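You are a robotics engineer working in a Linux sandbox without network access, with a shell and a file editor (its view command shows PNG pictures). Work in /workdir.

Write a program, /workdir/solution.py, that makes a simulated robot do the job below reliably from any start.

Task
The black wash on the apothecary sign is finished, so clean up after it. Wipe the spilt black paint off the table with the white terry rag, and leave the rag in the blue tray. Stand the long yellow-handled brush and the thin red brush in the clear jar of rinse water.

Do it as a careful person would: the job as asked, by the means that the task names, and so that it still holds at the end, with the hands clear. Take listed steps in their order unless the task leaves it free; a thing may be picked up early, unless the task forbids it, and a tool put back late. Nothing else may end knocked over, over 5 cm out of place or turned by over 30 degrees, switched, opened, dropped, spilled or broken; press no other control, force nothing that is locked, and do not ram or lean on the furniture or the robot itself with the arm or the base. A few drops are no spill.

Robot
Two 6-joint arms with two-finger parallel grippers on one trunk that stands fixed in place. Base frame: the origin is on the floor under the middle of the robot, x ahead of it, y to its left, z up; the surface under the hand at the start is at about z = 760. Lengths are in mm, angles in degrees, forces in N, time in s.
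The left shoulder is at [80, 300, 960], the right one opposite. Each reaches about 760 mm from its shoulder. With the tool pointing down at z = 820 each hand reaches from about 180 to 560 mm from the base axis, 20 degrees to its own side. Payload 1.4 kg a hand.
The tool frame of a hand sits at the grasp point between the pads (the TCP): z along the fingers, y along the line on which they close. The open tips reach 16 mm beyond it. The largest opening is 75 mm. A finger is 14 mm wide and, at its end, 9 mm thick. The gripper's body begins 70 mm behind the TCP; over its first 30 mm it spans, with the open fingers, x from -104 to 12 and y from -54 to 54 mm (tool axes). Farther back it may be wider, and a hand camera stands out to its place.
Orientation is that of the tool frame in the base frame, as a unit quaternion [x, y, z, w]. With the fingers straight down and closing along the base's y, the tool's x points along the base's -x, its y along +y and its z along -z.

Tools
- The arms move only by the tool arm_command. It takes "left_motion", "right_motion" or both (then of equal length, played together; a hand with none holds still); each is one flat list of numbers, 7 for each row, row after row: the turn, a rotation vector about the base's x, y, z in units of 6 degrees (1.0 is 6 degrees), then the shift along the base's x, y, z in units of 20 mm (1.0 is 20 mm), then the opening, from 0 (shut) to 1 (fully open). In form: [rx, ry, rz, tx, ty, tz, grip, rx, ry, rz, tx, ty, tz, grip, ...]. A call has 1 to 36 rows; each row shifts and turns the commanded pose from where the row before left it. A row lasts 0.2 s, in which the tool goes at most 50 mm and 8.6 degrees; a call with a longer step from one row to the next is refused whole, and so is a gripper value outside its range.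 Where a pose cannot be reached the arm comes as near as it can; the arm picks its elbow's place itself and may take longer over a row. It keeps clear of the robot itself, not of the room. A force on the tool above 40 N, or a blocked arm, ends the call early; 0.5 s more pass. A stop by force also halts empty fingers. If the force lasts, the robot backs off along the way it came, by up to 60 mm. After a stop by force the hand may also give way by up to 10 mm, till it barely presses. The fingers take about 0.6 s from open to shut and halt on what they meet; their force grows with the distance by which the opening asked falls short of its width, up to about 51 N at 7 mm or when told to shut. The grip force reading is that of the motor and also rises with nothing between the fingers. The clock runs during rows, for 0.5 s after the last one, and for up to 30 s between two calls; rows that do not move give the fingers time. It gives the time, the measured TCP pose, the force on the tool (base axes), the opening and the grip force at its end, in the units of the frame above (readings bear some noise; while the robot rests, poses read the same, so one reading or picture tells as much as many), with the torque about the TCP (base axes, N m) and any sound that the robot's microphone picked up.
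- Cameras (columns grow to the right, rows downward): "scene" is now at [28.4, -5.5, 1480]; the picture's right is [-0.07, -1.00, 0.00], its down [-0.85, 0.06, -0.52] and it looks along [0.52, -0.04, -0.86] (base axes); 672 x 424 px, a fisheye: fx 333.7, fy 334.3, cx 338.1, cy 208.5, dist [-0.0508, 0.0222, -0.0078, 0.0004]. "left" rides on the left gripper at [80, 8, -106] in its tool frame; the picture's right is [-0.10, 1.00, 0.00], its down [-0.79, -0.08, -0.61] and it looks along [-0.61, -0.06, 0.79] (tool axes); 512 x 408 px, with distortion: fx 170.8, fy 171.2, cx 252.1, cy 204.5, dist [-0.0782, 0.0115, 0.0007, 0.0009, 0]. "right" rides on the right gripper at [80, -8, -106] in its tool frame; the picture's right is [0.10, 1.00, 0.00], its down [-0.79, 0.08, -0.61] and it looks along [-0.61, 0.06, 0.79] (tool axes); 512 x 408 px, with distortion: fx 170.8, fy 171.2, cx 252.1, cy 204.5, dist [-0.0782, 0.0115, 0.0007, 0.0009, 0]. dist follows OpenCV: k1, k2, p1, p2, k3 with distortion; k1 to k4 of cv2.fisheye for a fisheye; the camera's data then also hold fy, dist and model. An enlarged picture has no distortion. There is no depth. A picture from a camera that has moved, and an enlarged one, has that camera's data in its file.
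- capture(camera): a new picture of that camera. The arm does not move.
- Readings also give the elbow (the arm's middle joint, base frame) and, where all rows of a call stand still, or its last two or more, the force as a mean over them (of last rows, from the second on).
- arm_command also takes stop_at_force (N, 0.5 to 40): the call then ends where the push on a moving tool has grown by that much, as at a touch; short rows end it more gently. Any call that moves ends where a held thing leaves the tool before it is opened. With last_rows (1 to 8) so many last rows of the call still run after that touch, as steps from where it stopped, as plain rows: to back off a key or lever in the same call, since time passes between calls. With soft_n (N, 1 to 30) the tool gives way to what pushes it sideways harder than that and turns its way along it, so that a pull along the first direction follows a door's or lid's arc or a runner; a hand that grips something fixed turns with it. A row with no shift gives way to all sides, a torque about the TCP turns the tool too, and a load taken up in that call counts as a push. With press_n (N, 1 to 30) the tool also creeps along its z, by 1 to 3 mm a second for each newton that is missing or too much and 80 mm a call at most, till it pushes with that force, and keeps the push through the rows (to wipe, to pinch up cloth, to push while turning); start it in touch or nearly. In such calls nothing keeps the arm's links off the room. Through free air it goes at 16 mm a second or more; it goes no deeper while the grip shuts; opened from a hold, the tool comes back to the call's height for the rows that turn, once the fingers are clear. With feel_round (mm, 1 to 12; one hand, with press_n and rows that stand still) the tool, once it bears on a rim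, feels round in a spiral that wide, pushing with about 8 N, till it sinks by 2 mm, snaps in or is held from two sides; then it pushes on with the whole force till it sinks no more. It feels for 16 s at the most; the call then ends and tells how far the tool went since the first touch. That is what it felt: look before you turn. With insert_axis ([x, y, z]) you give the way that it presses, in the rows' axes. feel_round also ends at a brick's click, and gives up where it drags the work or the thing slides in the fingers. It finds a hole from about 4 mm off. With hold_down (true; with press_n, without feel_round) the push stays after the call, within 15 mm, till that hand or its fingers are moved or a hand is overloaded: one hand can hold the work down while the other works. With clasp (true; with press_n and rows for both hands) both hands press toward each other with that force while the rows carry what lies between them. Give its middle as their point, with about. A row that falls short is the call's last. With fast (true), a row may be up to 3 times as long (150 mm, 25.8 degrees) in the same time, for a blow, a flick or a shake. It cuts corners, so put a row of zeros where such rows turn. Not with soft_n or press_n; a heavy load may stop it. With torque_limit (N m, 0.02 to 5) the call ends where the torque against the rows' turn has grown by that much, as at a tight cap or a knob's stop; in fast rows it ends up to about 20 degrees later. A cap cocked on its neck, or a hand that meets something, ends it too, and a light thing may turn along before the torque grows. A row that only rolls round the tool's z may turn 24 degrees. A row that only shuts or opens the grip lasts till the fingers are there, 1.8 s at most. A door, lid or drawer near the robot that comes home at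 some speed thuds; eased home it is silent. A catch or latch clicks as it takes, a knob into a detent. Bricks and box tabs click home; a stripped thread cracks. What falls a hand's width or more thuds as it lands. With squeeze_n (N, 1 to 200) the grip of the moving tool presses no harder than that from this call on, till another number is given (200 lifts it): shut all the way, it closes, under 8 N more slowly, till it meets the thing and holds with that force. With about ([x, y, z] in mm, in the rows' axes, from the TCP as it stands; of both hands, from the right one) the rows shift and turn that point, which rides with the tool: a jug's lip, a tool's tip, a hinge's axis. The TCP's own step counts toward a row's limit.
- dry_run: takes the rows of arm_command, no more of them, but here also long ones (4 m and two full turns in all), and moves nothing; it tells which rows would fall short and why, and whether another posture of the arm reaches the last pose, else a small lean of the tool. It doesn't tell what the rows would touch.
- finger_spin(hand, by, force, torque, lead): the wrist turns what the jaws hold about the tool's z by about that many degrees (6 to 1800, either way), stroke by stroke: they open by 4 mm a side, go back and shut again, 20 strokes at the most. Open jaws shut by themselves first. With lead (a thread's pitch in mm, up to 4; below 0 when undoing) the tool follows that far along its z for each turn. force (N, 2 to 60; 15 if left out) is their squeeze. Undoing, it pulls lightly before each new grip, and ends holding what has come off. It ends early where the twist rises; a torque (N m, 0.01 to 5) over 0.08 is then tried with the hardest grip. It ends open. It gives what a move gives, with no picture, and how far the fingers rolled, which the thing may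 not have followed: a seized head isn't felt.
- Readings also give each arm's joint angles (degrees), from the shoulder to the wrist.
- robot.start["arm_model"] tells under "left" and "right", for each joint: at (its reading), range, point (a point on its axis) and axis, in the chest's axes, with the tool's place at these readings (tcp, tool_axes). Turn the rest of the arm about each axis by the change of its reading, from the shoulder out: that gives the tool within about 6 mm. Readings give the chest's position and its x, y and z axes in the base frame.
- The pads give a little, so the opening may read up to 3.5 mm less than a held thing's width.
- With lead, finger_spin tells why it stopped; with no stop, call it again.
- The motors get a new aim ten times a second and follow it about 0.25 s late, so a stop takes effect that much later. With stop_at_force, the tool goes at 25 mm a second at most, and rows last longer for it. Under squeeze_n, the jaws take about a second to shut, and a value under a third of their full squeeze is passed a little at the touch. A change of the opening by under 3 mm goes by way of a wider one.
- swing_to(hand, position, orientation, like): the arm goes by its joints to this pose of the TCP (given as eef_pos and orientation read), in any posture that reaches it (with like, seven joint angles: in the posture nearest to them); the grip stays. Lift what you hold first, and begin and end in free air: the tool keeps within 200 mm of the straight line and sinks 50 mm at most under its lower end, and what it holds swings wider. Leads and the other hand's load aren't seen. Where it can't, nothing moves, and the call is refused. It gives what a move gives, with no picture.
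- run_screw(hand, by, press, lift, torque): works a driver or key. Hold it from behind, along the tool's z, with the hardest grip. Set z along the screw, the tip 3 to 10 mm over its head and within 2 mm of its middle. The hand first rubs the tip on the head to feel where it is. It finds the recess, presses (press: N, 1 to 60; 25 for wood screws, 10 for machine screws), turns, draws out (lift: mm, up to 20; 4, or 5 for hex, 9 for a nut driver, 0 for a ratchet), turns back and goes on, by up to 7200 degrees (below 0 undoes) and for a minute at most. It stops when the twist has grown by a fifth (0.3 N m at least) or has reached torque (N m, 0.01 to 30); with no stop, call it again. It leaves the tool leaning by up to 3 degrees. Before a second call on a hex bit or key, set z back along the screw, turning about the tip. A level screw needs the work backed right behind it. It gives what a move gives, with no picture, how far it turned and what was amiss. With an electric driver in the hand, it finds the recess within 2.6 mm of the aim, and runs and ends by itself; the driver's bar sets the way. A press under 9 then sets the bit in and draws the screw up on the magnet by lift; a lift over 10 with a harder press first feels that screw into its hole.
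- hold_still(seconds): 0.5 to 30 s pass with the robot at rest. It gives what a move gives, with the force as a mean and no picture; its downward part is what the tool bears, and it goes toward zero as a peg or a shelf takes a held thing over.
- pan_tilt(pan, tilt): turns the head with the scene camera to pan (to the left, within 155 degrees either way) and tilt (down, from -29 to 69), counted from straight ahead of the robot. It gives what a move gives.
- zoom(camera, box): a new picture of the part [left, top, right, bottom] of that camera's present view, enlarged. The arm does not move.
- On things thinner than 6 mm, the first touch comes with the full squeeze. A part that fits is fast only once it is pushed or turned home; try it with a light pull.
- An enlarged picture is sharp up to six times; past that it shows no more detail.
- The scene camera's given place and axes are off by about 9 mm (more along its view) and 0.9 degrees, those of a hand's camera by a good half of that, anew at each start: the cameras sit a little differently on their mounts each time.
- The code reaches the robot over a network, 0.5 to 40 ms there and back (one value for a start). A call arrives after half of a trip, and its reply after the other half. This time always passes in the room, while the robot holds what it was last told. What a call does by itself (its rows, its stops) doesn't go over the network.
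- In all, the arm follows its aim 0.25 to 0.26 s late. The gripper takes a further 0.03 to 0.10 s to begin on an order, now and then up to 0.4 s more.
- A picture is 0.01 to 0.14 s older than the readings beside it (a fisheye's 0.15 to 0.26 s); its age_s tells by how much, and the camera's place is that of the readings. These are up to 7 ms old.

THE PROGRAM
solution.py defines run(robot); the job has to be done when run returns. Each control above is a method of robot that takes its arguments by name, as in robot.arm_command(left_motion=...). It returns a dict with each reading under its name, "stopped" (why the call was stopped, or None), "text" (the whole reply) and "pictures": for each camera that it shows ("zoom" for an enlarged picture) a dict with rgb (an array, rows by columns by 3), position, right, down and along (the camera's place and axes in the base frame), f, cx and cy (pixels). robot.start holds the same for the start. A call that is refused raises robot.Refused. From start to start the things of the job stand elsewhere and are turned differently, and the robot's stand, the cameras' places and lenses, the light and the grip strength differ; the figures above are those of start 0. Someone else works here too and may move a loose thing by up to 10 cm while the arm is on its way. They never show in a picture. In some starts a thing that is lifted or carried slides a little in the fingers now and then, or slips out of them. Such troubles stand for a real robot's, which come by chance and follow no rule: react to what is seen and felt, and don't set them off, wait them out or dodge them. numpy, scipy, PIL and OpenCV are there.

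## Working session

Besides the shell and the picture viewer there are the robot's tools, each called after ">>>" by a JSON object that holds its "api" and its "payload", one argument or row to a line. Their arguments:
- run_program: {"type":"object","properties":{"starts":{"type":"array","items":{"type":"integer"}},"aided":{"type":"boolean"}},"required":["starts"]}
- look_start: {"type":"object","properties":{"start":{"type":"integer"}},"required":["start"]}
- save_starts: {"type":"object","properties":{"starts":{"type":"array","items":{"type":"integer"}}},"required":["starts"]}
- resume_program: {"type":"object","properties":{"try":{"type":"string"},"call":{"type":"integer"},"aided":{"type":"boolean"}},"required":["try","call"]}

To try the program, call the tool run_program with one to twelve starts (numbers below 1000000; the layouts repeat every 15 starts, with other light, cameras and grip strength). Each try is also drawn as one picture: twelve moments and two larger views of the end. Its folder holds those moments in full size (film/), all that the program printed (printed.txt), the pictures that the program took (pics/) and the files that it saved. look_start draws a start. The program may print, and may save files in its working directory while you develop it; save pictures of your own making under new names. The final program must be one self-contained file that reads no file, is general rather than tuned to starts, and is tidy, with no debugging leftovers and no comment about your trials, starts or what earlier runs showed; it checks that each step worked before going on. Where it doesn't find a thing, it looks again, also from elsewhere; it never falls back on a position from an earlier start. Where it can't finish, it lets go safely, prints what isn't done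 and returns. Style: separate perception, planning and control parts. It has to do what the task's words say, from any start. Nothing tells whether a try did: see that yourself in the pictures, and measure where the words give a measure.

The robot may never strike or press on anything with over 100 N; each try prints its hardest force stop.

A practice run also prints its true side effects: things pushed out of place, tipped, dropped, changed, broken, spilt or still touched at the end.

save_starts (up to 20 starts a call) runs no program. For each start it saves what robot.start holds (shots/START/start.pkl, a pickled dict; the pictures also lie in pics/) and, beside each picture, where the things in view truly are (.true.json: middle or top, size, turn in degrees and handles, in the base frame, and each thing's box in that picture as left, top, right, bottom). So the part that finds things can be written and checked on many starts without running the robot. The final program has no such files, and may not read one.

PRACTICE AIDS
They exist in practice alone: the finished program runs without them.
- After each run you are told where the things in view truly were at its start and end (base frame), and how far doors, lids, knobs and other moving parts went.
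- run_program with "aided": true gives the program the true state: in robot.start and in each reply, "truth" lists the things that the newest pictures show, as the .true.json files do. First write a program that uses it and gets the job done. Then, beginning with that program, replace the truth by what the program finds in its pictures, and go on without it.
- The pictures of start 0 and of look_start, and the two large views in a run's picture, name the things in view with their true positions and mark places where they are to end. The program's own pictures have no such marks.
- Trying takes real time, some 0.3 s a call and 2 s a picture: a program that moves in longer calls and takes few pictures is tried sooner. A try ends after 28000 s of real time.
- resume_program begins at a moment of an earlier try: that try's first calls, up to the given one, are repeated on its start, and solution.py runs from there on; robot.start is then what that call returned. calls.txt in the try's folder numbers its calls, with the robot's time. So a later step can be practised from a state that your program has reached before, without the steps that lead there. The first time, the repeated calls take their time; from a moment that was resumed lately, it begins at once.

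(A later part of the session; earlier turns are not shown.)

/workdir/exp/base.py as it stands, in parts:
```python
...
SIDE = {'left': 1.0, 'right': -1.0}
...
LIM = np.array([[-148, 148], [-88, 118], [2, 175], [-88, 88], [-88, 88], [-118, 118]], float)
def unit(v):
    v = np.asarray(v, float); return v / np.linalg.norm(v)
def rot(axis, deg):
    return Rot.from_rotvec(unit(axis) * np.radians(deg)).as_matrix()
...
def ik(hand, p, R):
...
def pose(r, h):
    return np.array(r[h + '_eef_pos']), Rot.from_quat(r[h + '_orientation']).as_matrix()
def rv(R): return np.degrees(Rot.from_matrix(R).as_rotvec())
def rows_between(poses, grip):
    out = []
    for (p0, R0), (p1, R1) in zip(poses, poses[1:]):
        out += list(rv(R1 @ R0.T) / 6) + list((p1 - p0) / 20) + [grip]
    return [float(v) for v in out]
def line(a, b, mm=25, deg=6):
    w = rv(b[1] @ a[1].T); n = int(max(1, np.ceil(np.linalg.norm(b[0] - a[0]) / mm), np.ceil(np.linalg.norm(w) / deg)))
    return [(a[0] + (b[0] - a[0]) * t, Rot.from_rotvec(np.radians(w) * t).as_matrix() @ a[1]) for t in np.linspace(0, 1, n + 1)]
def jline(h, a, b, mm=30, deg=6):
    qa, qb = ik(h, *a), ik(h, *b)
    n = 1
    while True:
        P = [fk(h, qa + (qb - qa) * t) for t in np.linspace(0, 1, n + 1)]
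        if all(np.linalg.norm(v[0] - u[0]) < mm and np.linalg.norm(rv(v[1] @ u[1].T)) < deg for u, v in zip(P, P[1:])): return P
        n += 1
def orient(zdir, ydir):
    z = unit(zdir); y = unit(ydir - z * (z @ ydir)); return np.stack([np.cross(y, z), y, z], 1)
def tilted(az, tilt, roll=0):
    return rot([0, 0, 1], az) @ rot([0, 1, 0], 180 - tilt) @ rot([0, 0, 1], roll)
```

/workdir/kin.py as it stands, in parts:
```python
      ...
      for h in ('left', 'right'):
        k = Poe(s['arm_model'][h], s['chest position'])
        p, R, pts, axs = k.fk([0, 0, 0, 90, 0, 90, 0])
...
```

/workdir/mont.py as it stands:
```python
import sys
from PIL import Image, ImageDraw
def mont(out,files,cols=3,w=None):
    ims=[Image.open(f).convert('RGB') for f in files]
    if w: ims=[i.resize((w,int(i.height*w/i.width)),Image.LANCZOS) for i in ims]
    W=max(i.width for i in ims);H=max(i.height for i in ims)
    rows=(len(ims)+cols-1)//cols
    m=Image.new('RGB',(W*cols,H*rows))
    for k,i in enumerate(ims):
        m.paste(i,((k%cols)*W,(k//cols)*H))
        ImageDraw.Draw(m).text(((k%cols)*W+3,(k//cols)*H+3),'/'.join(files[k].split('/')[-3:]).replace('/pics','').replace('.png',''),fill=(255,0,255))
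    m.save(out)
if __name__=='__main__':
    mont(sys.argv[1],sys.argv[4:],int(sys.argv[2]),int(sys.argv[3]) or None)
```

```bash
cd /workdir; cat > t1.py <<'E'
exec(open('exp/base.py').read())
for dist in (520,560,580,600,620,640,660):
    out=[]
    for roll in (0,45,90,110):
        for tilt in range(0,90):
            R=tilted(0,tilt,roll); tip=np.array([60+dist,300,762.]); p=tip-16*R[:,2]
            q=ik('left',p,R)
            if q is not None and q[2]>28 and np.all(q>LIM[:,0]+3) and np.all(q<LIM[:,1]-3):
                cam=p+R@[80,8,-106]
                out.append(f'roll {roll} tilt {tilt} camz {cam[2]-760:.0f} el {q[2]:.0f}');break
    print(dist,out)
E
python3 t1.py
```

```text
520 ['roll 0 tilt 8 camz 112 el 29', 'roll 45 tilt 6 camz 118 el 33', 'roll 90 tilt 0 camz 124 el 37', 'roll 110 tilt 0 camz 124 el 50']
560 ['roll 0 tilt 17 camz 95 el 31', 'roll 45 tilt 15 camz 107 el 34', 'roll 90 tilt 8 camz 124 el 33', 'roll 110 tilt 4 camz 126 el 29']
580 ['roll 0 tilt 22 camz 85 el 34', 'roll 45 tilt 19 camz 101 el 32', 'roll 90 tilt 12 camz 123 el 30', 'roll 110 tilt 9 camz 128 el 32']
600 ['roll 0 tilt 26 camz 77 el 32', 'roll 45 tilt 23 camz 94 el 29', 'roll 90 tilt 17 camz 121 el 33', 'roll 110 tilt 13 camz 129 el 29']
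620 ['roll 0 tilt 30 camz 68 el 28', 'roll 45 tilt 28 camz 86 el 32', 'roll 90 tilt 21 camz 119 el 29', 'roll 110 tilt 18 camz 129 el 32']
640 ['roll 0 tilt 35 camz 56 el 31', 'roll 45 tilt 33 camz 77 el 34', 'roll 90 tilt 26 camz 115 el 31', 'roll 110 tilt 23 camz 128 el 33']
660 ['roll 0 tilt 40 camz 44 el 32', 'roll 45 tilt 37 camz 69 el 28', 'roll 90 tilt 31 camz 111 el 31', 'roll 110 tilt 28 camz 126 el 34']
```

```bash
cd /workdir; cat > exp/cam.py <<'E'
import cv2
class View:
    def __init__(s, pic):
        s.rgb = pic.get('rgb'); s.pos = np.array(pic['position'], float)
        s.axes = np.array([pic['right'], pic['down'], pic['along']], float)
        s.f = np.array([pic['f'], pic.get('fy', pic['f'])]); s.c = np.array([pic['cx'], pic['cy']])
        s.dist = np.array(pic['dist'], float) if 'dist' in pic else None; s.model = pic.get('model')
    def project(s, P):
        c = (np.asarray(P, float) - s.pos) @ s.axes.T
        z = np.maximum(c[..., 2], 1e-6); x = c[..., 0] / z; y = c[..., 1] / z
        if s.model == 'fisheye':
            r = np.hypot(x, y) + 1e-12; t = np.arctan(r); k = s.dist
            g = t * (1 + k[0] * t**2 + k[1] * t**4 + k[2] * t**6 + k[3] * t**8) / r; x, y = x * g, y * g
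        elif s.dist is not None:
            k1, k2, p1, p2, k3 = s.dist; r2 = x * x + y * y; g = 1 + k1 * r2 + k2 * r2**2 + k3 * r2**3
            x, y = x * g + 2 * p1 * x * y + p2 * (r2 + 2 * x * x), y * g + p1 * (r2 + 2 * y * y) + 2 * p2 * x * y
        return np.stack([x, y], -1) * s.f + s.c
    def ray(s, uv):
        uv = np.asarray(uv, float); n = ((uv - s.c) / s.f).reshape(-1, 1, 2)
        if s.model == 'fisheye': n = cv2.fisheye.undistortPoints(n, np.eye(3), s.dist)
        elif s.dist is not None: n = cv2.undistortPointsIter(n, np.eye(3), s.dist, None, None, (3, 40, 1e-6))
        n = n.reshape(uv.shape)
        return np.concatenate([n, np.ones(n.shape[:-1] + (1,))], -1) @ s.axes
    def hit(s, uv, z):
        d = s.ray(uv); return s.pos + d * ((z - s.pos[2]) / d[..., 2:3])
    def top(s, x0, x1, y0, y1, z=760, res=1.0):
        X, Y = np.meshgrid(np.arange(x1, x0, -res), np.arange(y1, y0, -res), indexing='ij')
        uv = s.project(np.stack([X, Y, np.full_like(X, z)], -1).astype(float)).astype(np.float32)
        return cv2.remap(s.rgb, uv[..., 0], uv[..., 1], cv2.INTER_LINEAR)
def load(path):
    import json
    from PIL import Image
    d = json.load(open(path[:-4] + '.json')); d['rgb'] = np.array(Image.open(path).convert('RGB')); return View(d)
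def grid(im, x1, y1, res, step=50):
    im = im.copy()
    for x in range(int(x1 // step * step), int(x1 - im.shape[0] * res), -step):
        r = int((x1 - x) / res); im[r, ::4] = (255, 255, 0); cv2.putText(im, str(x), (0, r), 0, .35, (255, 0, 0))
    for y in range(int(y1 // step * step), int(y1 - im.shape[1] * res), -step):
        c = int((y1 - y) / res); im[::4, c] = (255, 255, 0); cv2.putText(im, str(y), (c, 10), 0, .35, (255, 0, 0))
    return im
E
cat > t2.py <<'E'
exec(open('exp/base.py').read());exec(open('exp/cam.py').read())
from PIL import Image
v=load('runs/003_start0/pics/010_zoom.png')
Image.fromarray(grid(v.top(150,900,-520,420,res=.8),900,420,.8)).save('view/a.png')
E
python3 t2.py
```

```text
(no output)
```

View /workdir/view/a.png

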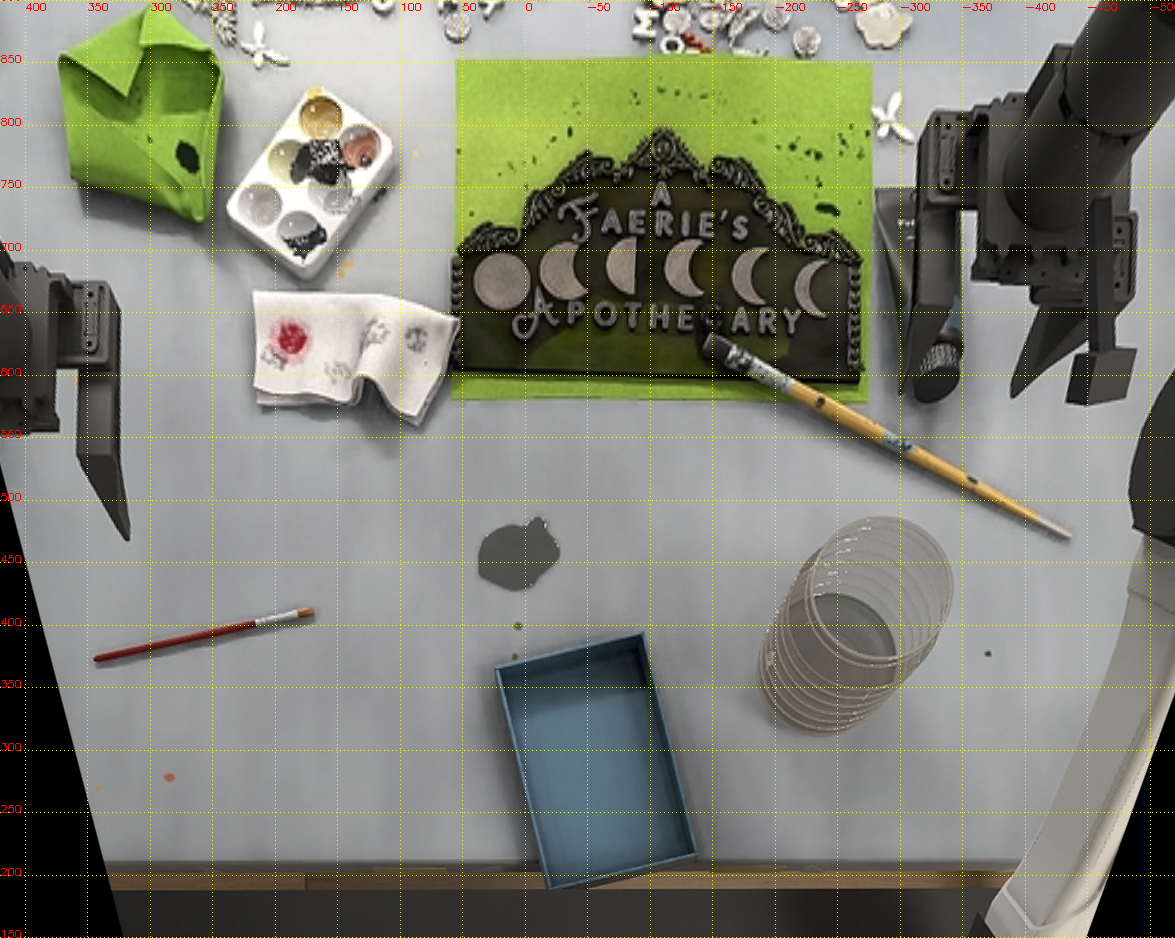

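```bash
cd /workdir; cat > exp/arm.py <<'E'
class Arm:
    def __init__(s, robot, h):
        s.robot, s.h = robot, h; s.r = robot.start; s.cmd = pose(s.r, h); s.grip = 1.0 if s.r[h + '_gripper_width'] > 60 else 0.0
    def send(s, P, tag='', still=0, **k):
        P = P + [P[-1]] * still
        for i in range(0, len(P) - 1, 36):
            s.r = s.robot.arm_command(**{s.h + '_motion': rows_between(P[i:i + 37], s.grip)}, **k)
            if s.r['stopped']: break
        s.cmd = P[-1]
        s.show(tag)
        if s.r['stopped']: s.cmd = pose(s.r, s.h)
        return s.r
    def show(s, tag):
        m = pose(s.r, s.h); r = s.r
        extra = [l for l in r['text'].split('\n') if not l.startswith(('left_', 'right_', 'chest', 'head', 'clock', 'left joints', 'right joints'))]
        print(f"{r['clock']:.1f}", tag, 'cmd', s.cmd[0], 'err', m[0] - s.cmd[0], rv(m[1] @ s.cmd[1].T), 'tipz %.1f' % (m[0] + 16 * m[1][:, 2])[2], 'F', r[s.h + '_force'], 'w', r[s.h + '_gripper_width'], r[s.h + '_grasp_force'], r['stopped'], extra)
    def go(s, p, R, tag='go', **k): return s.send(jline(s.h, s.cmd, (np.array(p, float), R)), tag, **k)
    def lin(s, d, tag='lin', mm=25, **k): return s.send(line(s.cmd, (s.cmd[0] + np.array(d, float), s.cmd[1]), mm), tag, **k)
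    def set(s, g, n=4, **k):
        s.grip = g; return s.send([s.cmd] * (n + 1), 'grip', **k)
def zoom_at(robot, P, half=45):
    v = View(robot.capture(camera='scene')['pictures']['scene']) if not hasattr(zoom_at, 'v') else zoom_at.v
    zoom_at.v = v
    u = v.project(np.array(P, float))
    return robot.zoom(camera='scene', box=[int(u[0] - half), int(u[1] - half), int(u[0] + half), int(u[1] + half)])
def tr(r, name):
    return [t for t in r.get('truth', []) if t['name'] == name and 'centre' in t]
E
cat > exp/e2.py <<'E'
def run(robot):
    L = Arm(robot, 'left')
    robot.pan_tilt(pan=0, tilt=57)
    R = tilted(-19, 20); tip = np.array([595, 112, 760.])
    L.grip = 0.8
    L.go(tip - 16 * R[:, 2] + [0, 0, 70], R)
    zoom_at(robot, [595, 112, 780], 55); robot.capture(camera='left')
    L.lin([0, 0, -80], 'touch', mm=5, stop_at_force=8)
    zoom_at(robot, [595, 112, 780]); robot.capture(camera='left')
    L.set(0.0)
    zoom_at(robot, [595, 112, 780])
    L.lin([0, 0, 120], 'lift')
    r = zoom_at(robot, [595, 112, 820], 55); print(tr(r, 'terry rag')); robot.capture(camera='left')
    R = tilted(-30, 10); tip = np.array([452, 0, 760.])
    L.go(tip - 16 * R[:, 2] + [0, 0, 120], R)
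    r = zoom_at(robot, [452, 0, 820], 55); print(tr(r, 'terry rag'))
    L.lin([0, 0, -80], 'down')
    L.lin([0, 0, -50], 'touch', mm=5, stop_at_force=8)
    r = zoom_at(robot, [452, 0, 780], 55); print(tr(r, 'terry rag'))
    L.lin([0, 0, 120], 'lift')
    L.lin([0, 150, 0], 'aside')
    r = zoom_at(robot, [452, 0, 780], 55); print(tr(r, 'terry rag'))
E
cat exp/base.py exp/cam.py exp/arm.py exp/e2.py > solution.py
```

```text
(no output)
```

>>> {"api": "run_program", "payload": {
  "starts": [0],
  "aided": true
}}

```text
start 0: the program crashed; ended at 1 s after 1 calls; force stops 0; side effects: none; picture: runs/005_start0/film.png
truly, at the start (base frame, mm): terry rag middle [607.0, 130.0, 769.0]; sorting tray top [278.0, -61.0, 762.0], turned -169.0 degrees; flat paint brush middle [538.0, -296.0, 767.0], turned 63.0 degrees; water jar middle [353.0, -240.0, 825.0], turned -42.0 degrees; detail brush middle [387.0, 251.0, 763.0], turned -78.0 degrees; tube cap middle [577.0, -325.0, 784.0], turned 92.0 degrees; pearl grey paint tube middle [660.0, -323.0, 773.0], turned 92.0 degrees; tube cap middle [498.0, 442.0, 784.0], turned 93.0 degrees; lamp black paint tube middle [581.0, 446.0, 773.0], turned 93.0 degrees; apothecary sign middle [686.0, -111.0, 766.0], turned -90.0 degrees; tube cap middle [503.0, 545.0, 784.0], turned 87.0 degrees; felt sheet middle [711.0, -117.0, 761.0]; antique gold paint tube middle [586.0, 540.0, 773.0], turned 87.0 degrees; dragonfly middle [800.0, -301.0, 762.0], turned -89.0 degrees; tube cap middle [493.0, 613.0, 784.0], turned 92.0 degrees; sorting tray middle [278.0, -61.0, 772.0], turned -166.0 degrees
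truly, at the end (base frame, mm): terry rag middle [607.0, 130.0, 769.0]; sorting tray top [278.0, -61.0, 762.0], turned -169.0 degrees; flat paint brush middle [538.0, -296.0, 767.0], turned 63.0 degrees; water jar middle [353.0, -240.0, 825.0], turned -42.0 degrees; detail brush middle [387.0, 251.0, 763.0], turned -78.0 degrees; tube cap middle [577.0, -325.0, 784.0], turned 92.0 degrees; pearl grey paint tube middle [660.0, -323.0, 773.0], turned 92.0 degrees; tube cap middle [498.0, 442.0, 784.0], turned 93.0 degrees; lamp black paint tube middle [581.0, 446.0, 773.0], turned 93.0 degrees; apothecary sign middle [686.0, -111.0, 766.0], turned -90.0 degrees; tube cap middle [503.0, 545.0, 784.0], turned 87.0 degrees; felt sheet middle [711.0, -117.0, 761.0]; antique gold paint tube middle [586.0, 540.0, 773.0], turned 87.0 degrees; dragonfly middle [800.0, -301.0, 762.0], turned -89.0 degrees; tube cap middle [493.0, 613.0, 784.0], turned 92.0 degrees; sorting tray middle [278.0, -61.0, 772.0], turned -166.0 degrees
Traceback (most recent call last):
  File "solution.py", line 131, in run
    L.go(tip - 16 * R[:, 2] + [0, 0, 70], R)
    ~~~~^^^^^^^^^^^^^^^^^^^^^^^^^^^^^^^^^^^^
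  File "solution.py", line 115, in go
    def go(s, p, R, tag='go', **k): return s.send(jline(s.h, s.cmd, (np.array(p, float), R)), tag, **k)
                                                  ~~~~~^^^^^^^^^^^^^^^^^^^^^^^^^^^^^^^^^^^^^
  File "solution.py", line 52, in jline
    P = [fk(h, qa + (qb - qa) * t) for t in np.linspace(0, 1, n + 1)]
                     ~~~^~~~
TypeError: unsupported operand type(s) for -: 'NoneType' and 'float'
```

```bash
cd /workdir; d=$(ls -d runs/* | tail -1); cat $d/printed.txt; ls $d/pics | grep png; python3 mont.py view/a.png 3 500 $d/pics/*_zoom.png $(ls $d/pics/*_left.png | tail -2)
```

```text
Traceback (most recent call last):
  File "solution.py", line 131, in run
    L.go(tip - 16 * R[:, 2] + [0, 0, 70], R)
    ~~~~^^^^^^^^^^^^^^^^^^^^^^^^^^^^^^^^^^^^
  File "solution.py", line 115, in go
    def go(s, p, R, tag='go', **k): return s.send(jline(s.h, s.cmd, (np.array(p, float), R)), tag, **k)
                                                  ~~~~~^^^^^^^^^^^^^^^^^^^^^^^^^^^^^^^^^^^^^
  File "solution.py", line 52, in jline
    P = [fk(h, qa + (qb - qa) * t) for t in np.linspace(0, 1, n + 1)]
                     ~~~^~~~
TypeError: unsupported operand type(s) for -: 'NoneType' and 'float'
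000_left.png
000_right.png
000_scene.pngTraceback (most recent call last):
  File "/workdir/mont.py", line 14, in <module>
    mont(sys.argv[1],sys.argv[4:],int(sys.argv[2]),int(sys.argv[3]) or None)
    ~~~~^^^^^^^^^^^^^^^^^^^^^^^^^^^^^^^^^^^^^^^^^^^^^^^^^^^^^^^^^^^^^^^^^^^^
  File "/workdir/mont.py", line 4, in mont
    ims=[Image.open(f).convert('RGB') for f in files]
         ~~~~~~~~~~^^^
    fp = builtins.open(filename, "rb")
FileNotFoundError: [Errno 2] No such file or directory: 'runs/005_start0/pics/*_zoom.png'
```

View /workdir/view/a.png

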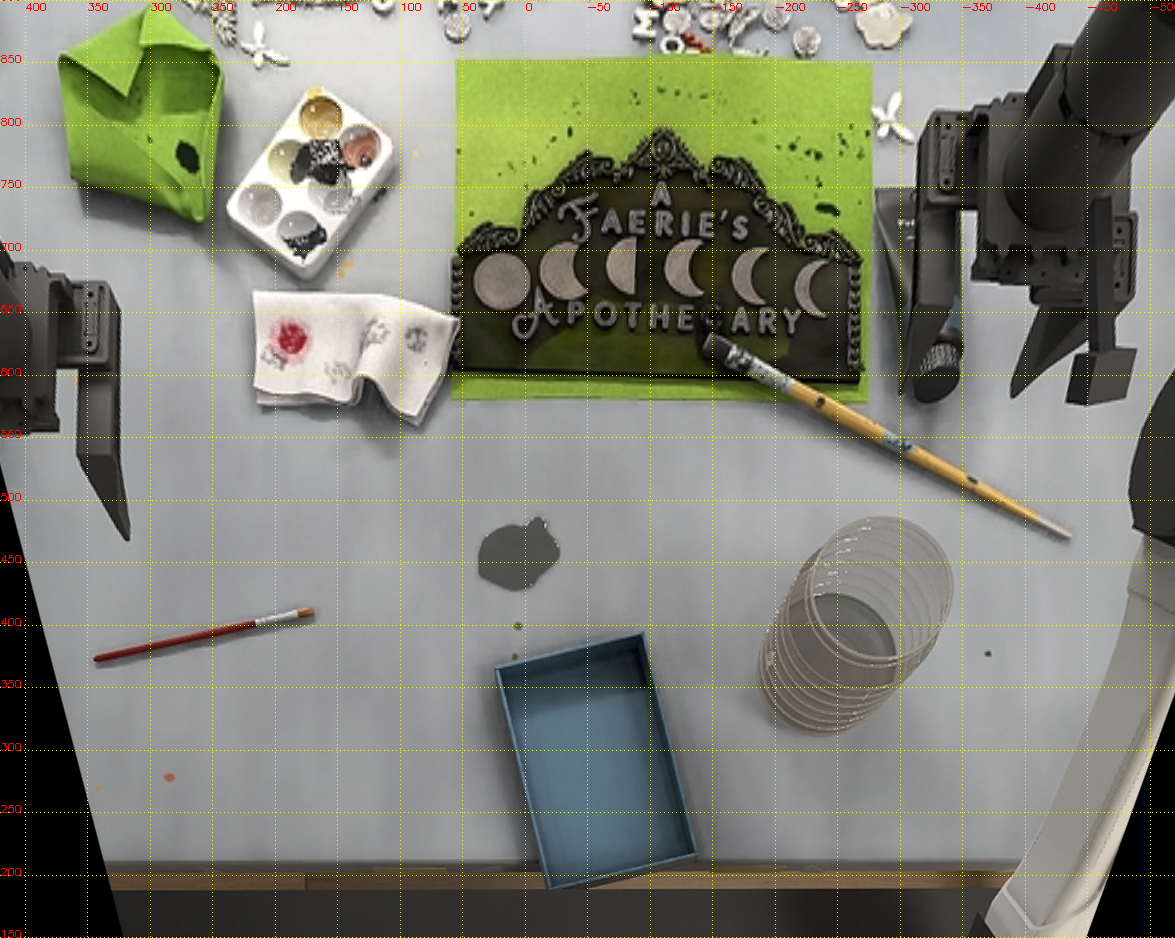

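```bash
cd /workdir; sed -i 's/tilted(-19, 20)/tilted(-19, 32)/; s/tilted(-30, 10)/tilted(-37, 20)/' exp/e2.py; cat exp/base.py exp/cam.py exp/arm.py exp/e2.py > solution.py
```

```text
(no output)
```

>>> {"api": "run_program", "payload": {
  "starts": [0],
  "aided": true
}}

```text
start 0: the program ran to its end; ended at 21 s after 21 calls; force stops 0; side effects: rag is still touched; picture: runs/006_start0/film.png
truly, at the start (base frame, mm): terry rag middle [607.0, 130.0, 769.0]; sorting tray top [278.0, -61.0, 762.0], turned -169.0 degrees; flat paint brush middle [538.0, -296.0, 767.0], turned 63.0 degrees; water jar middle [353.0, -240.0, 825.0], turned -42.0 degrees; detail brush middle [387.0, 251.0, 763.0], turned -78.0 degrees; tube cap middle [577.0, -325.0, 784.0], turned 92.0 degrees; pearl grey paint tube middle [660.0, -323.0, 773.0], turned 92.0 degrees; tube cap middle [498.0, 442.0, 784.0], turned 93.0 degrees; lamp black paint tube middle [581.0, 446.0, 773.0], turned 93.0 degrees; apothecary sign middle [686.0, -111.0, 766.0], turned -90.0 degrees; tube cap middle [503.0, 545.0, 784.0], turned 87.0 degrees; felt sheet middle [711.0, -117.0, 761.0]; antique gold paint tube middle [586.0, 540.0, 773.0], turned 87.0 degrees; dragonfly middle [800.0, -301.0, 762.0], turned -89.0 degrees; tube cap middle [493.0, 613.0, 784.0], turned 92.0 degrees; sorting tray middle [278.0, -61.0, 772.0], turned -166.0 degrees
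truly, at the end (base frame, mm): terry rag middle [456.0, 154.0, 867.0]; sorting tray top [278.0, -61.0, 762.0], turned -169.0 degrees; flat paint brush middle [538.0, -296.0, 767.0], turned 63.0 degrees; water jar middle [353.0, -240.0, 825.0], turned -42.0 degrees; detail brush middle [387.0, 251.0, 763.0], turned -78.0 degrees; tube cap middle [577.0, -325.0, 784.0], turned 92.0 degrees; pearl grey paint tube middle [660.0, -323.0, 773.0], turned 92.0 degrees; apothecary sign middle [686.0, -111.0, 766.0], turned -90.0 degrees; felt sheet middle [711.0, -117.0, 761.0]; sorting tray middle [278.0, -61.0, 772.0], turned -166.0 degrees; tube cap middle [498.0, 442.0, 784.0], turned 93.0 degrees; dragonfly middle [800.0, -301.0, 762.0], turned -89.0 degrees; paint palette middle [743.0, 162.0, 766.0], turned -90.0 degrees; lamp black paint tube middle [581.0, 446.0, 773.0], turned 93.0 degrees; felt scrap middle [790.0, 287.0, 772.0]; rose middle [859.0, -232.0, 763.0], turned -90.0 degrees
3.7 go cmd [587.  114.8 843.6] err [0.3 3.2 2.6] [-0.1 -0.2  0.3] tipz 832.7 F [-8.4, 3.3, 1.2] w 60.1 0.0 None []
7.8 touch cmd [587.  114.8 763.6] err [12.4 -1.9 29. ] [-1.1 -3.   0.1] tipz 779.5 F [0.4, -0.1, 0.5] w 60.1 0.0 stopped in row 16 (left hand): the force on the tool changed by as much as was asked; the commanded pose now lies on the row's line, as far along as the tool got ["stopped in row 16 (left hand): the force on the tool changed by as much as was asked; the commanded pose now lies on the row's line, as far along as the tool got"]
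10.4 grip cmd [599.4 112.9 792.6] err [ 1.5 -0.6  0.2] [-0.2 -0.4  0.1] tipz 779.8 F [0.2, -0.3, 0.2] w 7.6 29.2 None []
11.9 lift cmd [599.4 112.9 912.6] err [ -2.8   1.  -15.8] [0.6 1.7 0.1] tipz 883.4 F [0.2, -0.1, -3.4] w 7.6 28.1 None []
[{'name': 'terry rag', 'centre': [609.0, 120.0, 853.0], 'corners': [[657.0, 111.0, 876.0], [570.0, 173.0, 850.0], [557.0, 133.0, 801.0], [628.0, 62.0, 845.0]], 'top_z': 897.0}]
14.0 go cmd [447.6   3.3 895. ] err [-2.9  1.5 -9.9] [0.9 1.3 0.7] tipz 869.9 F [6.8, -5.1, -0.8] w 7.5 28.7 None []
[{'name': 'terry rag', 'centre': [453.0, 18.0, 843.0], 'corners': [[498.0, -12.0, 857.0], [428.0, 76.0, 839.0], [398.0, 52.0, 805.0], [454.0, -39.0, 823.0]], 'top_z': 894.0}]
15.3 down cmd [447.6   3.3 815. ] err [ 0.2 -2.   4.3] [-0.2 -0.2  0.8] tipz 804.3 F [3.9, -2.9, 1.1] w 7.5 28.5 None []
17.9 touch cmd [447.6   3.3 765. ] err [ 4.5 -4.6 31.5] [-0.8 -1.1  1.3] tipz 781.6 F [5.2, -3.4, -0.5] w 7.5 28.9 stopped in row 10 (left hand): the force on the tool changed by as much as was asked; the commanded pose now lies on the row's line, as far along as the tool got ["stopped in row 10 (left hand): the force on the tool changed by as much as was asked; the commanded pose now lies on the row's line, as far along as the tool got"]
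[{'name': 'terry rag', 'centre': [460.0, 11.0, 772.0], 'corners': [[509.0, -4.0, 781.0], [468.0, 59.0, 765.0], [397.0, 8.0, 763.0], [459.0, -44.0, 764.0]], 'top_z': 805.0}]
19.4 lift cmd [452.1  -1.3 916.5] err [ -1.8   2.5 -14. ] [0.8 1.  0.1] tipz 887.5 F [-4.0, 1.9, -3.1] w 7.5 28.3 None []
21.1 aside cmd [452.1 148.7 916.5] err [-1.1  2.2 -7.5] [0.8 0.8 0.5] tipz 894.0 F [9.0, -5.3, 0.8] w 7.5 28.8 None []
[{'name': 'terry rag', 'centre': [456.0, 154.0, 867.0], 'corners': [[505.0, 137.0, 883.0], [417.0, 205.0, 863.0], [400.0, 172.0, 823.0], [464.0, 104.0, 843.0]], 'top_z': 918.0}]
```

```bash
cd /workdir; d=$(ls -d runs/* | tail -1); cat $d/printed.txt | cut -c1-330; python3 mont.py view/a.png 3 480 $d/pics/*_zoom.png $(ls $d/pics/*_left.png | tail -2)
```

```text
3.7 go cmd [587.  114.8 843.6] err [0.3 3.2 2.6] [-0.1 -0.2  0.3] tipz 832.7 F [-8.4, 3.3, 1.2] w 60.1 0.0 None []
7.8 touch cmd [587.  114.8 763.6] err [12.4 -1.9 29. ] [-1.1 -3.   0.1] tipz 779.5 F [0.4, -0.1, 0.5] w 60.1 0.0 stopped in row 16 (left hand): the force on the tool changed by as much as was asked; the commanded pose now lies on the row's line, as far along as the tool got ["stopped in row 16 (left hand): the force on the tool 
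10.4 grip cmd [599.4 112.9 792.6] err [ 1.5 -0.6  0.2] [-0.2 -0.4  0.1] tipz 779.8 F [0.2, -0.3, 0.2] w 7.6 29.2 None []
11.9 lift cmd [599.4 112.9 912.6] err [ -2.8   1.  -15.8] [0.6 1.7 0.1] tipz 883.4 F [0.2, -0.1, -3.4] w 7.6 28.1 None []
[{'name': 'terry rag', 'centre': [609.0, 120.0, 853.0], 'corners': [[657.0, 111.0, 876.0], [570.0, 173.0, 850.0], [557.0, 133.0, 801.0], [628.0, 62.0, 845.0]], 'top_z': 897.0}]
14.0 go cmd [447.6   3.3 895. ] err [-2.9  1.5 -9.9] [0.9 1.3 0.7] tipz 869.9 F [6.8, -5.1, -0.8] w 7.5 28.7 None []
[{'name': 'terry rag', 'centre': [453.0, 18.0, 843.0], 'corners': [[498.0, -12.0, 857.0], [428.0, 76.0, 839.0], [398.0, 52.0, 805.0], [454.0, -39.0, 823.0]], 'top_z': 894.0}]
15.3 down cmd [447.6   3.3 815. ] err [ 0.2 -2.   4.3] [-0.2 -0.2  0.8] tipz 804.3 F [3.9, -2.9, 1.1] w 7.5 28.5 None []
17.9 touch cmd [447.6   3.3 765. ] err [ 4.5 -4.6 31.5] [-0.8 -1.1  1.3] tipz 781.6 F [5.2, -3.4, -0.5] w 7.5 28.9 stopped in row 10 (left hand): the force on the tool changed by as much as was asked; the commanded pose now lies on the row's line, as far along as the tool got ["stopped in row 10 (left hand): the force on the too
[{'name': 'terry rag', 'centre': [460.0, 11.0, 772.0], 'corners': [[509.0, -4.0, 781.0], [468.0, 59.0, 765.0], [397.0, 8.0, 763.0], [459.0, -44.0, 764.0]], 'top_z': 805.0}]
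19.4 lift cmd [452.1  -1.3 916.5] err [ -1.8   2.5 -14. ] [0.8 1.  0.1] tipz 887.5 F [-4.0, 1.9, -3.1] w 7.5 28.3 None []
21.1 aside cmd [452.1 148.7 916.5] err [-1.1  2.2 -7.5] [0.8 0.8 0.5] tipz 894.0 F [9.0, -5.3, 0.8] w 7.5 28.8 None []
[{'name': 'terry rag', 'centre': [456.0, 154.0, 867.0], 'corners': [[505.0, 137.0, 883.0], [417.0, 205.0, 863.0], [400.0, 172.0, 823.0], [464.0, 104.0, 843.0]], 'top_z': 918.0}]
```

View /workdir/view/a.png

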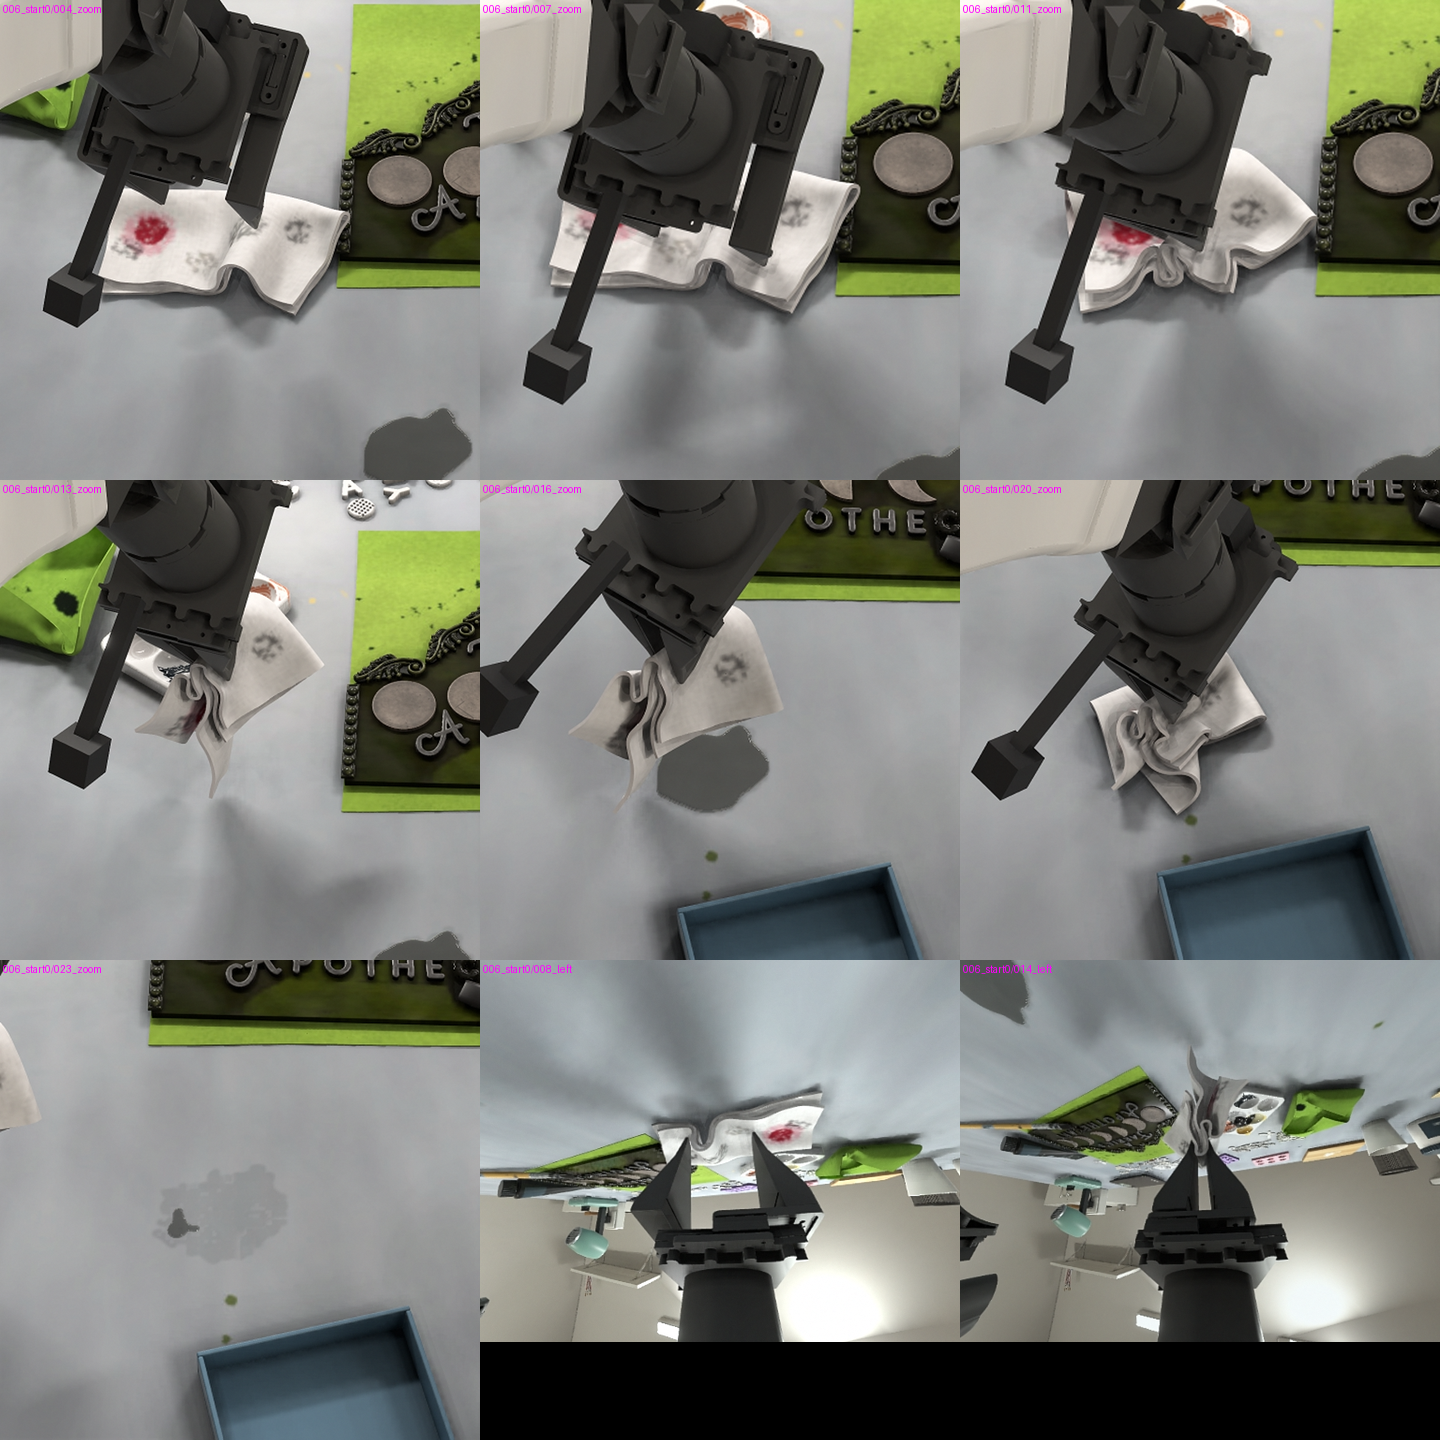

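```bash
cd /workdir; cat runs/006_start0/calls.txt | tr '\n' ';'; cat > exp/e3.py <<'E'
def run(robot):
    L = Arm(robot, 'left')
    R = tilted(-37, 20); L.cmd = (np.array([452.1, 148.7, 916.5]), L.cmd[1])
    r = zoom_at(robot, [452, 0, 760], 35)
    for k in range(3):
        L.go(np.array([455, 45, 860.]), R)
        L.lin([0, 0, -60], 'down')
        L.lin([0, 0, -30], 'press', mm=8)
        L.lin([0, -90, 0], 'wipe', mm=10)
        zoom_at(robot, [452, 0, 780], 55)
        L.lin([0, 90, 0], 'wipe', mm=10)
        zoom_at(robot, [452, 0, 780], 55)
        L.lin([0, 0, 130], 'lift')
        L.lin([0, 120, 0], 'aside')
        r = zoom_at(robot, [452, 0, 760], 35); print(tr(r, 'terry rag'))
        if k == 1: break
    robot.hold_still(seconds=10)
    r = zoom_at(robot, [452, 0, 760], 35)
E
cat exp/base.py exp/cam.py exp/arm.py exp/e3.py > solution.py
```

```text
1 1.2 s pan_tilt;2 3.7 s arm_command;3 3.7 s capture;4 3.7 s zoom;5 3.8 s capture;6 7.8 s arm_command;7 7.8 s zoom;8 7.8 s capture;9 10.4 s arm_command;10 10.4 s zoom;11 11.9 s arm_command;12 11.9 s zoom;13 12.0 s capture;14 14.0 s arm_command;15 14.0 s zoom;16 15.3 s arm_command;17 17.9 s arm_command;18 17.9 s zoom;19 19.4 s arm_command;20 21.1 s arm_command;21 21.1 s zoom;
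```

>>> {"api": "resume_program", "payload": {
  "try": "runs/006_start0",
  "call": 20,
  "aided": true
}}

```text
start 0: the program ran to its end; ended at 56 s after 24 calls; force stops 0; side effects: rag is still touched; picture: runs/007_start0/film.png
truly, at the start (base frame, mm): terry rag middle [607.0, 130.0, 769.0]; sorting tray top [278.0, -61.0, 762.0], turned -169.0 degrees; flat paint brush middle [538.0, -296.0, 767.0], turned 63.0 degrees; water jar middle [353.0, -240.0, 825.0], turned -42.0 degrees; detail brush middle [387.0, 251.0, 763.0], turned -78.0 degrees; tube cap middle [577.0, -325.0, 784.0], turned 92.0 degrees; pearl grey paint tube middle [660.0, -323.0, 773.0], turned 92.0 degrees; tube cap middle [498.0, 442.0, 784.0], turned 93.0 degrees; lamp black paint tube middle [581.0, 446.0, 773.0], turned 93.0 degrees; apothecary sign middle [686.0, -111.0, 766.0], turned -90.0 degrees; tube cap middle [503.0, 545.0, 784.0], turned 87.0 degrees; felt sheet middle [711.0, -117.0, 761.0]; antique gold paint tube middle [586.0, 540.0, 773.0], turned 87.0 degrees; dragonfly middle [800.0, -301.0, 762.0], turned -89.0 degrees; tube cap middle [493.0, 613.0, 784.0], turned 92.0 degrees; sorting tray middle [278.0, -61.0, 772.0], turned -166.0 degrees
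truly, at the end (base frame, mm): terry rag middle [459.0, 171.0, 849.0]; sorting tray top [278.0, -61.0, 762.0], turned -169.0 degrees; flat paint brush middle [538.0, -296.0, 767.0], turned 63.0 degrees; water jar middle [353.0, -240.0, 825.0], turned -42.0 degrees; detail brush middle [387.0, 251.0, 763.0], turned -78.0 degrees; tube cap middle [577.0, -325.0, 784.0], turned 92.0 degrees; pearl grey paint tube middle [660.0, -323.0, 773.0], turned 92.0 degrees; apothecary sign middle [686.0, -111.0, 766.0], turned -90.0 degrees; tube cap middle [498.0, 442.0, 784.0], turned 93.0 degrees; felt sheet middle [711.0, -117.0, 761.0]; paint palette middle [743.0, 162.0, 766.0], turned -90.0 degrees; lamp black paint tube middle [581.0, 446.0, 773.0], turned 93.0 degrees; sorting tray middle [278.0, -61.0, 772.0], turned -166.0 degrees; dragonfly middle [800.0, -301.0, 762.0], turned -89.0 degrees; felt scrap middle [790.0, 287.0, 772.0]; tube cap middle [503.0, 545.0, 784.0], turned 87.0 degrees
22.5 go cmd [455.  45. 860.] err [-0.6  2.8 -0.5] [-0.6 -0.7  0. ] tipz 844.6 F [-5.8, 4.1, -0.2] w 7.5 28.8 None []
23.8 down cmd [455.  45. 800.] err [ 4.  -0.9  3.4] [-1.2 -1.5 -0.2] tipz 788.6 F [-5.2, 2.5, 1.6] w 7.5 28.7 None []
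25.2 press cmd [455.  45. 770.] err [ 7.9 -3.3 21. ] [-1.9 -2.4 -0.1] tipz 776.3 F [-4.2, 1.3, 9.8] w 7.5 28.5 None []
27.5 wipe cmd [455. -45. 770.] err [16.   7.9 22.2] [-0.7 -3.8  0.7] tipz 777.5 F [-4.2, 6.2, 5.5] w 7.5 28.9 None []
29.8 wipe cmd [455.  45. 770.] err [ 19.2 -31.3  22.3] [-6.6 -5.6 -1.2] tipz 778.2 F [3.0, -6.4, 5.3] w 7.5 28.4 None []
31.6 lift cmd [455.  45. 900.] err [ -3.   -0.  -13.5] [-0.5  0.7 -0.2] tipz 871.4 F [-2.7, 1.5, -3.3] w 7.5 29.0 None []
33.1 aside cmd [455. 165. 900.] err [-1.   1.6 -8.8] [-0.   0.2 -0.1] tipz 876.2 F [4.8, -2.1, 0.8] w 7.6 28.8 None []
[{'name': 'terry rag', 'centre': [459.0, 170.0, 850.0], 'corners': [[508.0, 161.0, 863.0], [424.0, 222.0, 842.0], [408.0, 193.0, 803.0], [470.0, 122.0, 824.0]], 'top_z': 901.0}]
34.6 go cmd [455.  45. 860.] err [-1.   3.6 -1.2] [-0.8 -0.4 -0.4] tipz 843.8 F [-6.8, 4.9, -0.2] w 7.6 29.0 None []
35.7 down cmd [455.  45. 800.] err [3.6 0.1 4.3] [-1.3 -1.2 -0.4] tipz 789.4 F [0.0, 0.5, 1.7] w 7.5 28.4 None []
37.0 press cmd [455.  45. 770.] err [ 6.6 -2.2 21.1] [-1.7 -2.  -0.4] tipz 776.3 F [-2.4, 2.4, 9.2] w 7.5 28.5 None []
39.4 wipe cmd [455. -45. 770.] err [16.   7.7 21.2] [-0.8 -3.7  0.5] tipz 776.5 F [-6.7, 8.7, 6.9] w 7.5 28.3 None []
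41.7 wipe cmd [455.  45. 770.] err [ 19.  -28.5  22.1] [-6.4 -5.5 -1.1] tipz 778.0 F [3.8, -5.1, 5.1] w 7.6 28.9 None []
43.5 lift cmd [455.  45. 900.] err [ -4.8   1.9 -13.7] [-0.3  0.7 -0.2] tipz 871.2 F [-0.2, -0.4, -2.7] w 7.6 28.8 None []
45.0 aside cmd [455. 165. 900.] err [-0.9  2.2 -9.6] [-0.   0.2 -0.1] tipz 875.4 F [5.5, -1.7, 0.4] w 7.6 29.0 None []
[{'name': 'terry rag', 'centre': [459.0, 171.0, 849.0], 'corners': [[509.0, 164.0, 862.0], [423.0, 223.0, 842.0], [409.0, 194.0, 802.0], [472.0, 124.0, 822.0]], 'top_z': 900.0}]
```

```bash
cd /workdir; d=$(ls -d runs/* | tail -1); ls $d/pics/*zoom.png; python3 mont.py view/a.png 4 400 $(ls $d/pics/*_zoom.png | tail -8)
```

```text
runs/007_start0/pics/026_zoom.png
runs/007_start0/pics/032_zoom.png
runs/007_start0/pics/034_zoom.png
runs/007_start0/pics/038_zoom.png
runs/007_start0/pics/044_zoom.png
runs/007_start0/pics/046_zoom.png
runs/007_start0/pics/050_zoom.png
runs/007_start0/pics/053_zoom.png
```

View /workdir/view/a.png

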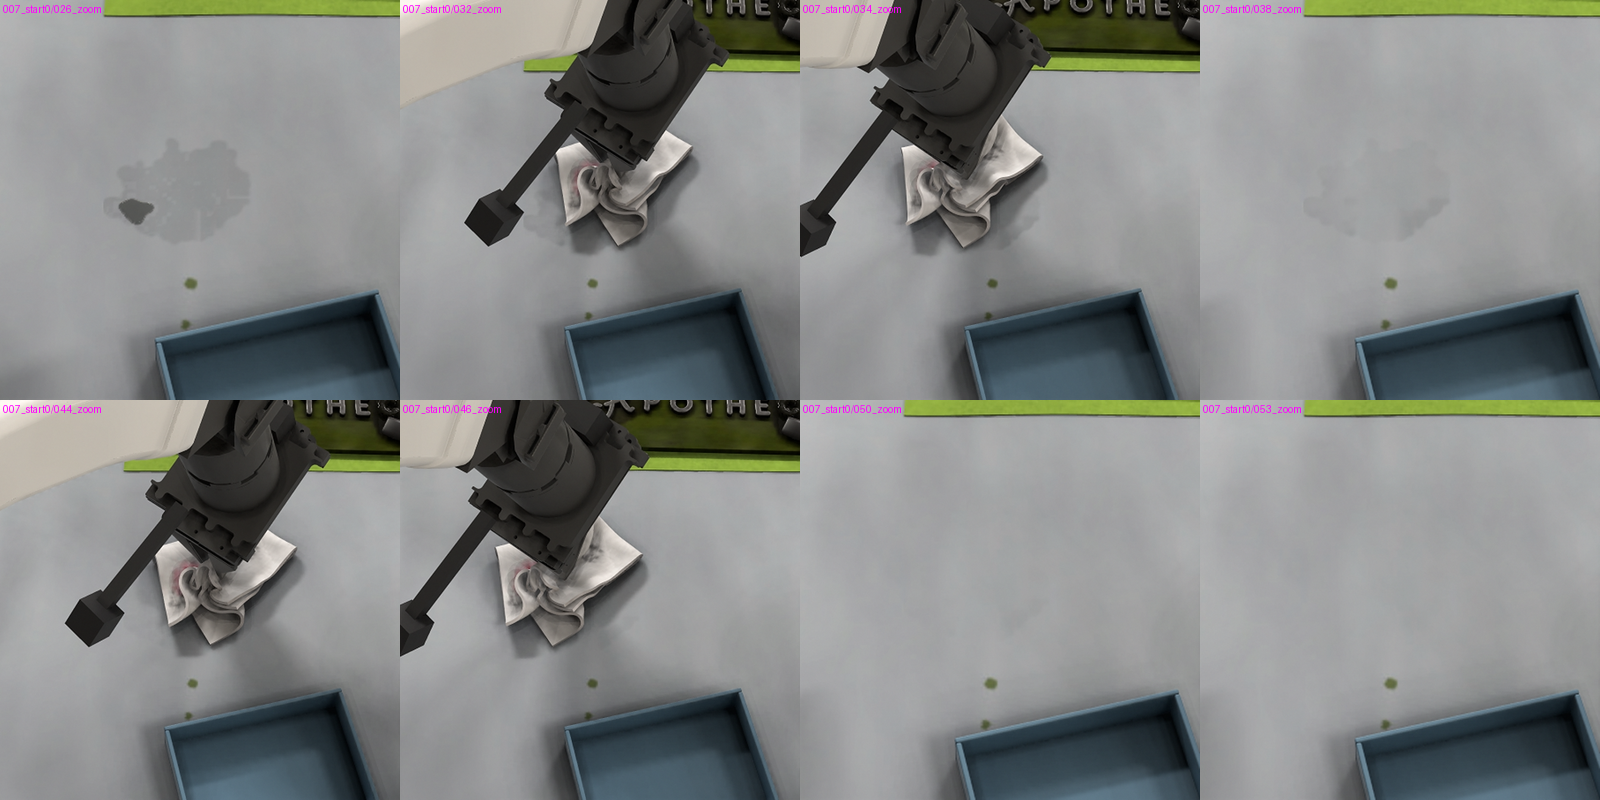

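```bash
cd /workdir; cat > exp/e4.py <<'E'
def run(robot):
    L = Arm(robot, 'left'); Rr = Arm(robot, 'right')
    robot.pan_tilt(pan=0, tilt=57)
    log = []
    cam = np.array([31, 0, 1482.])
    p = np.array([400, 60, 1050.]); v = unit(p - cam)
    for k, g in enumerate((1.0, 0.3)):
        z = unit(np.cross([0,0,1.], v)) * -1
        R = orient(z, -v) if k == 0 else orient(z, np.cross(z, v))
        if ik('left', p, R) is None or abs(ik('left', p, R)[5]) > 118: R = R @ rot([0, 0, 1], 180)
        print(ik('left', p, R))
        L.grip = g; L.go(p, R)
        zoom_at(robot, p - 80 * z, 90); log.append(pose(L.r, 'left'))
    L.go([400, 250, 900], tilted(0, 0))
    for A, pts in ((L, [([300, 150], 0, 0), ([480, 200], 15, 0), ([480, 200], 15, 90), ([520, 0], 30, 0)]), (Rr, [([450, -450], 0, 60), ([300, -450], 0, -60), ([560, -480], 20, 0)])):
        for xy, tilt, roll in pts:
            az = np.degrees(np.arctan2(xy[1] - 300 * SIDE[A.h], xy[0] - 60))
            R = tilted(az, tilt, roll); A.grip = 0.5
            A.go(np.array(xy + [830.]) - 16 * R[:, 2], R)
            robot.capture(camera=A.h)
            A.lin([0, 0, -45], 'near')
            for i in range(5): A.lin([0, 0, -10], 'step')
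            zoom_at(robot, xy + [780], 45)
            A.lin([0, 0, 100], 'up')
        A.go([400, 330 * SIDE[A.h], 900], tilted(0, 0))
    pickle.dump(log, open('log.pkl', 'wb'))
E
cat exp/base.py exp/cam.py exp/arm.py exp/e4.py > solution.py
```

```text
(no output)
```

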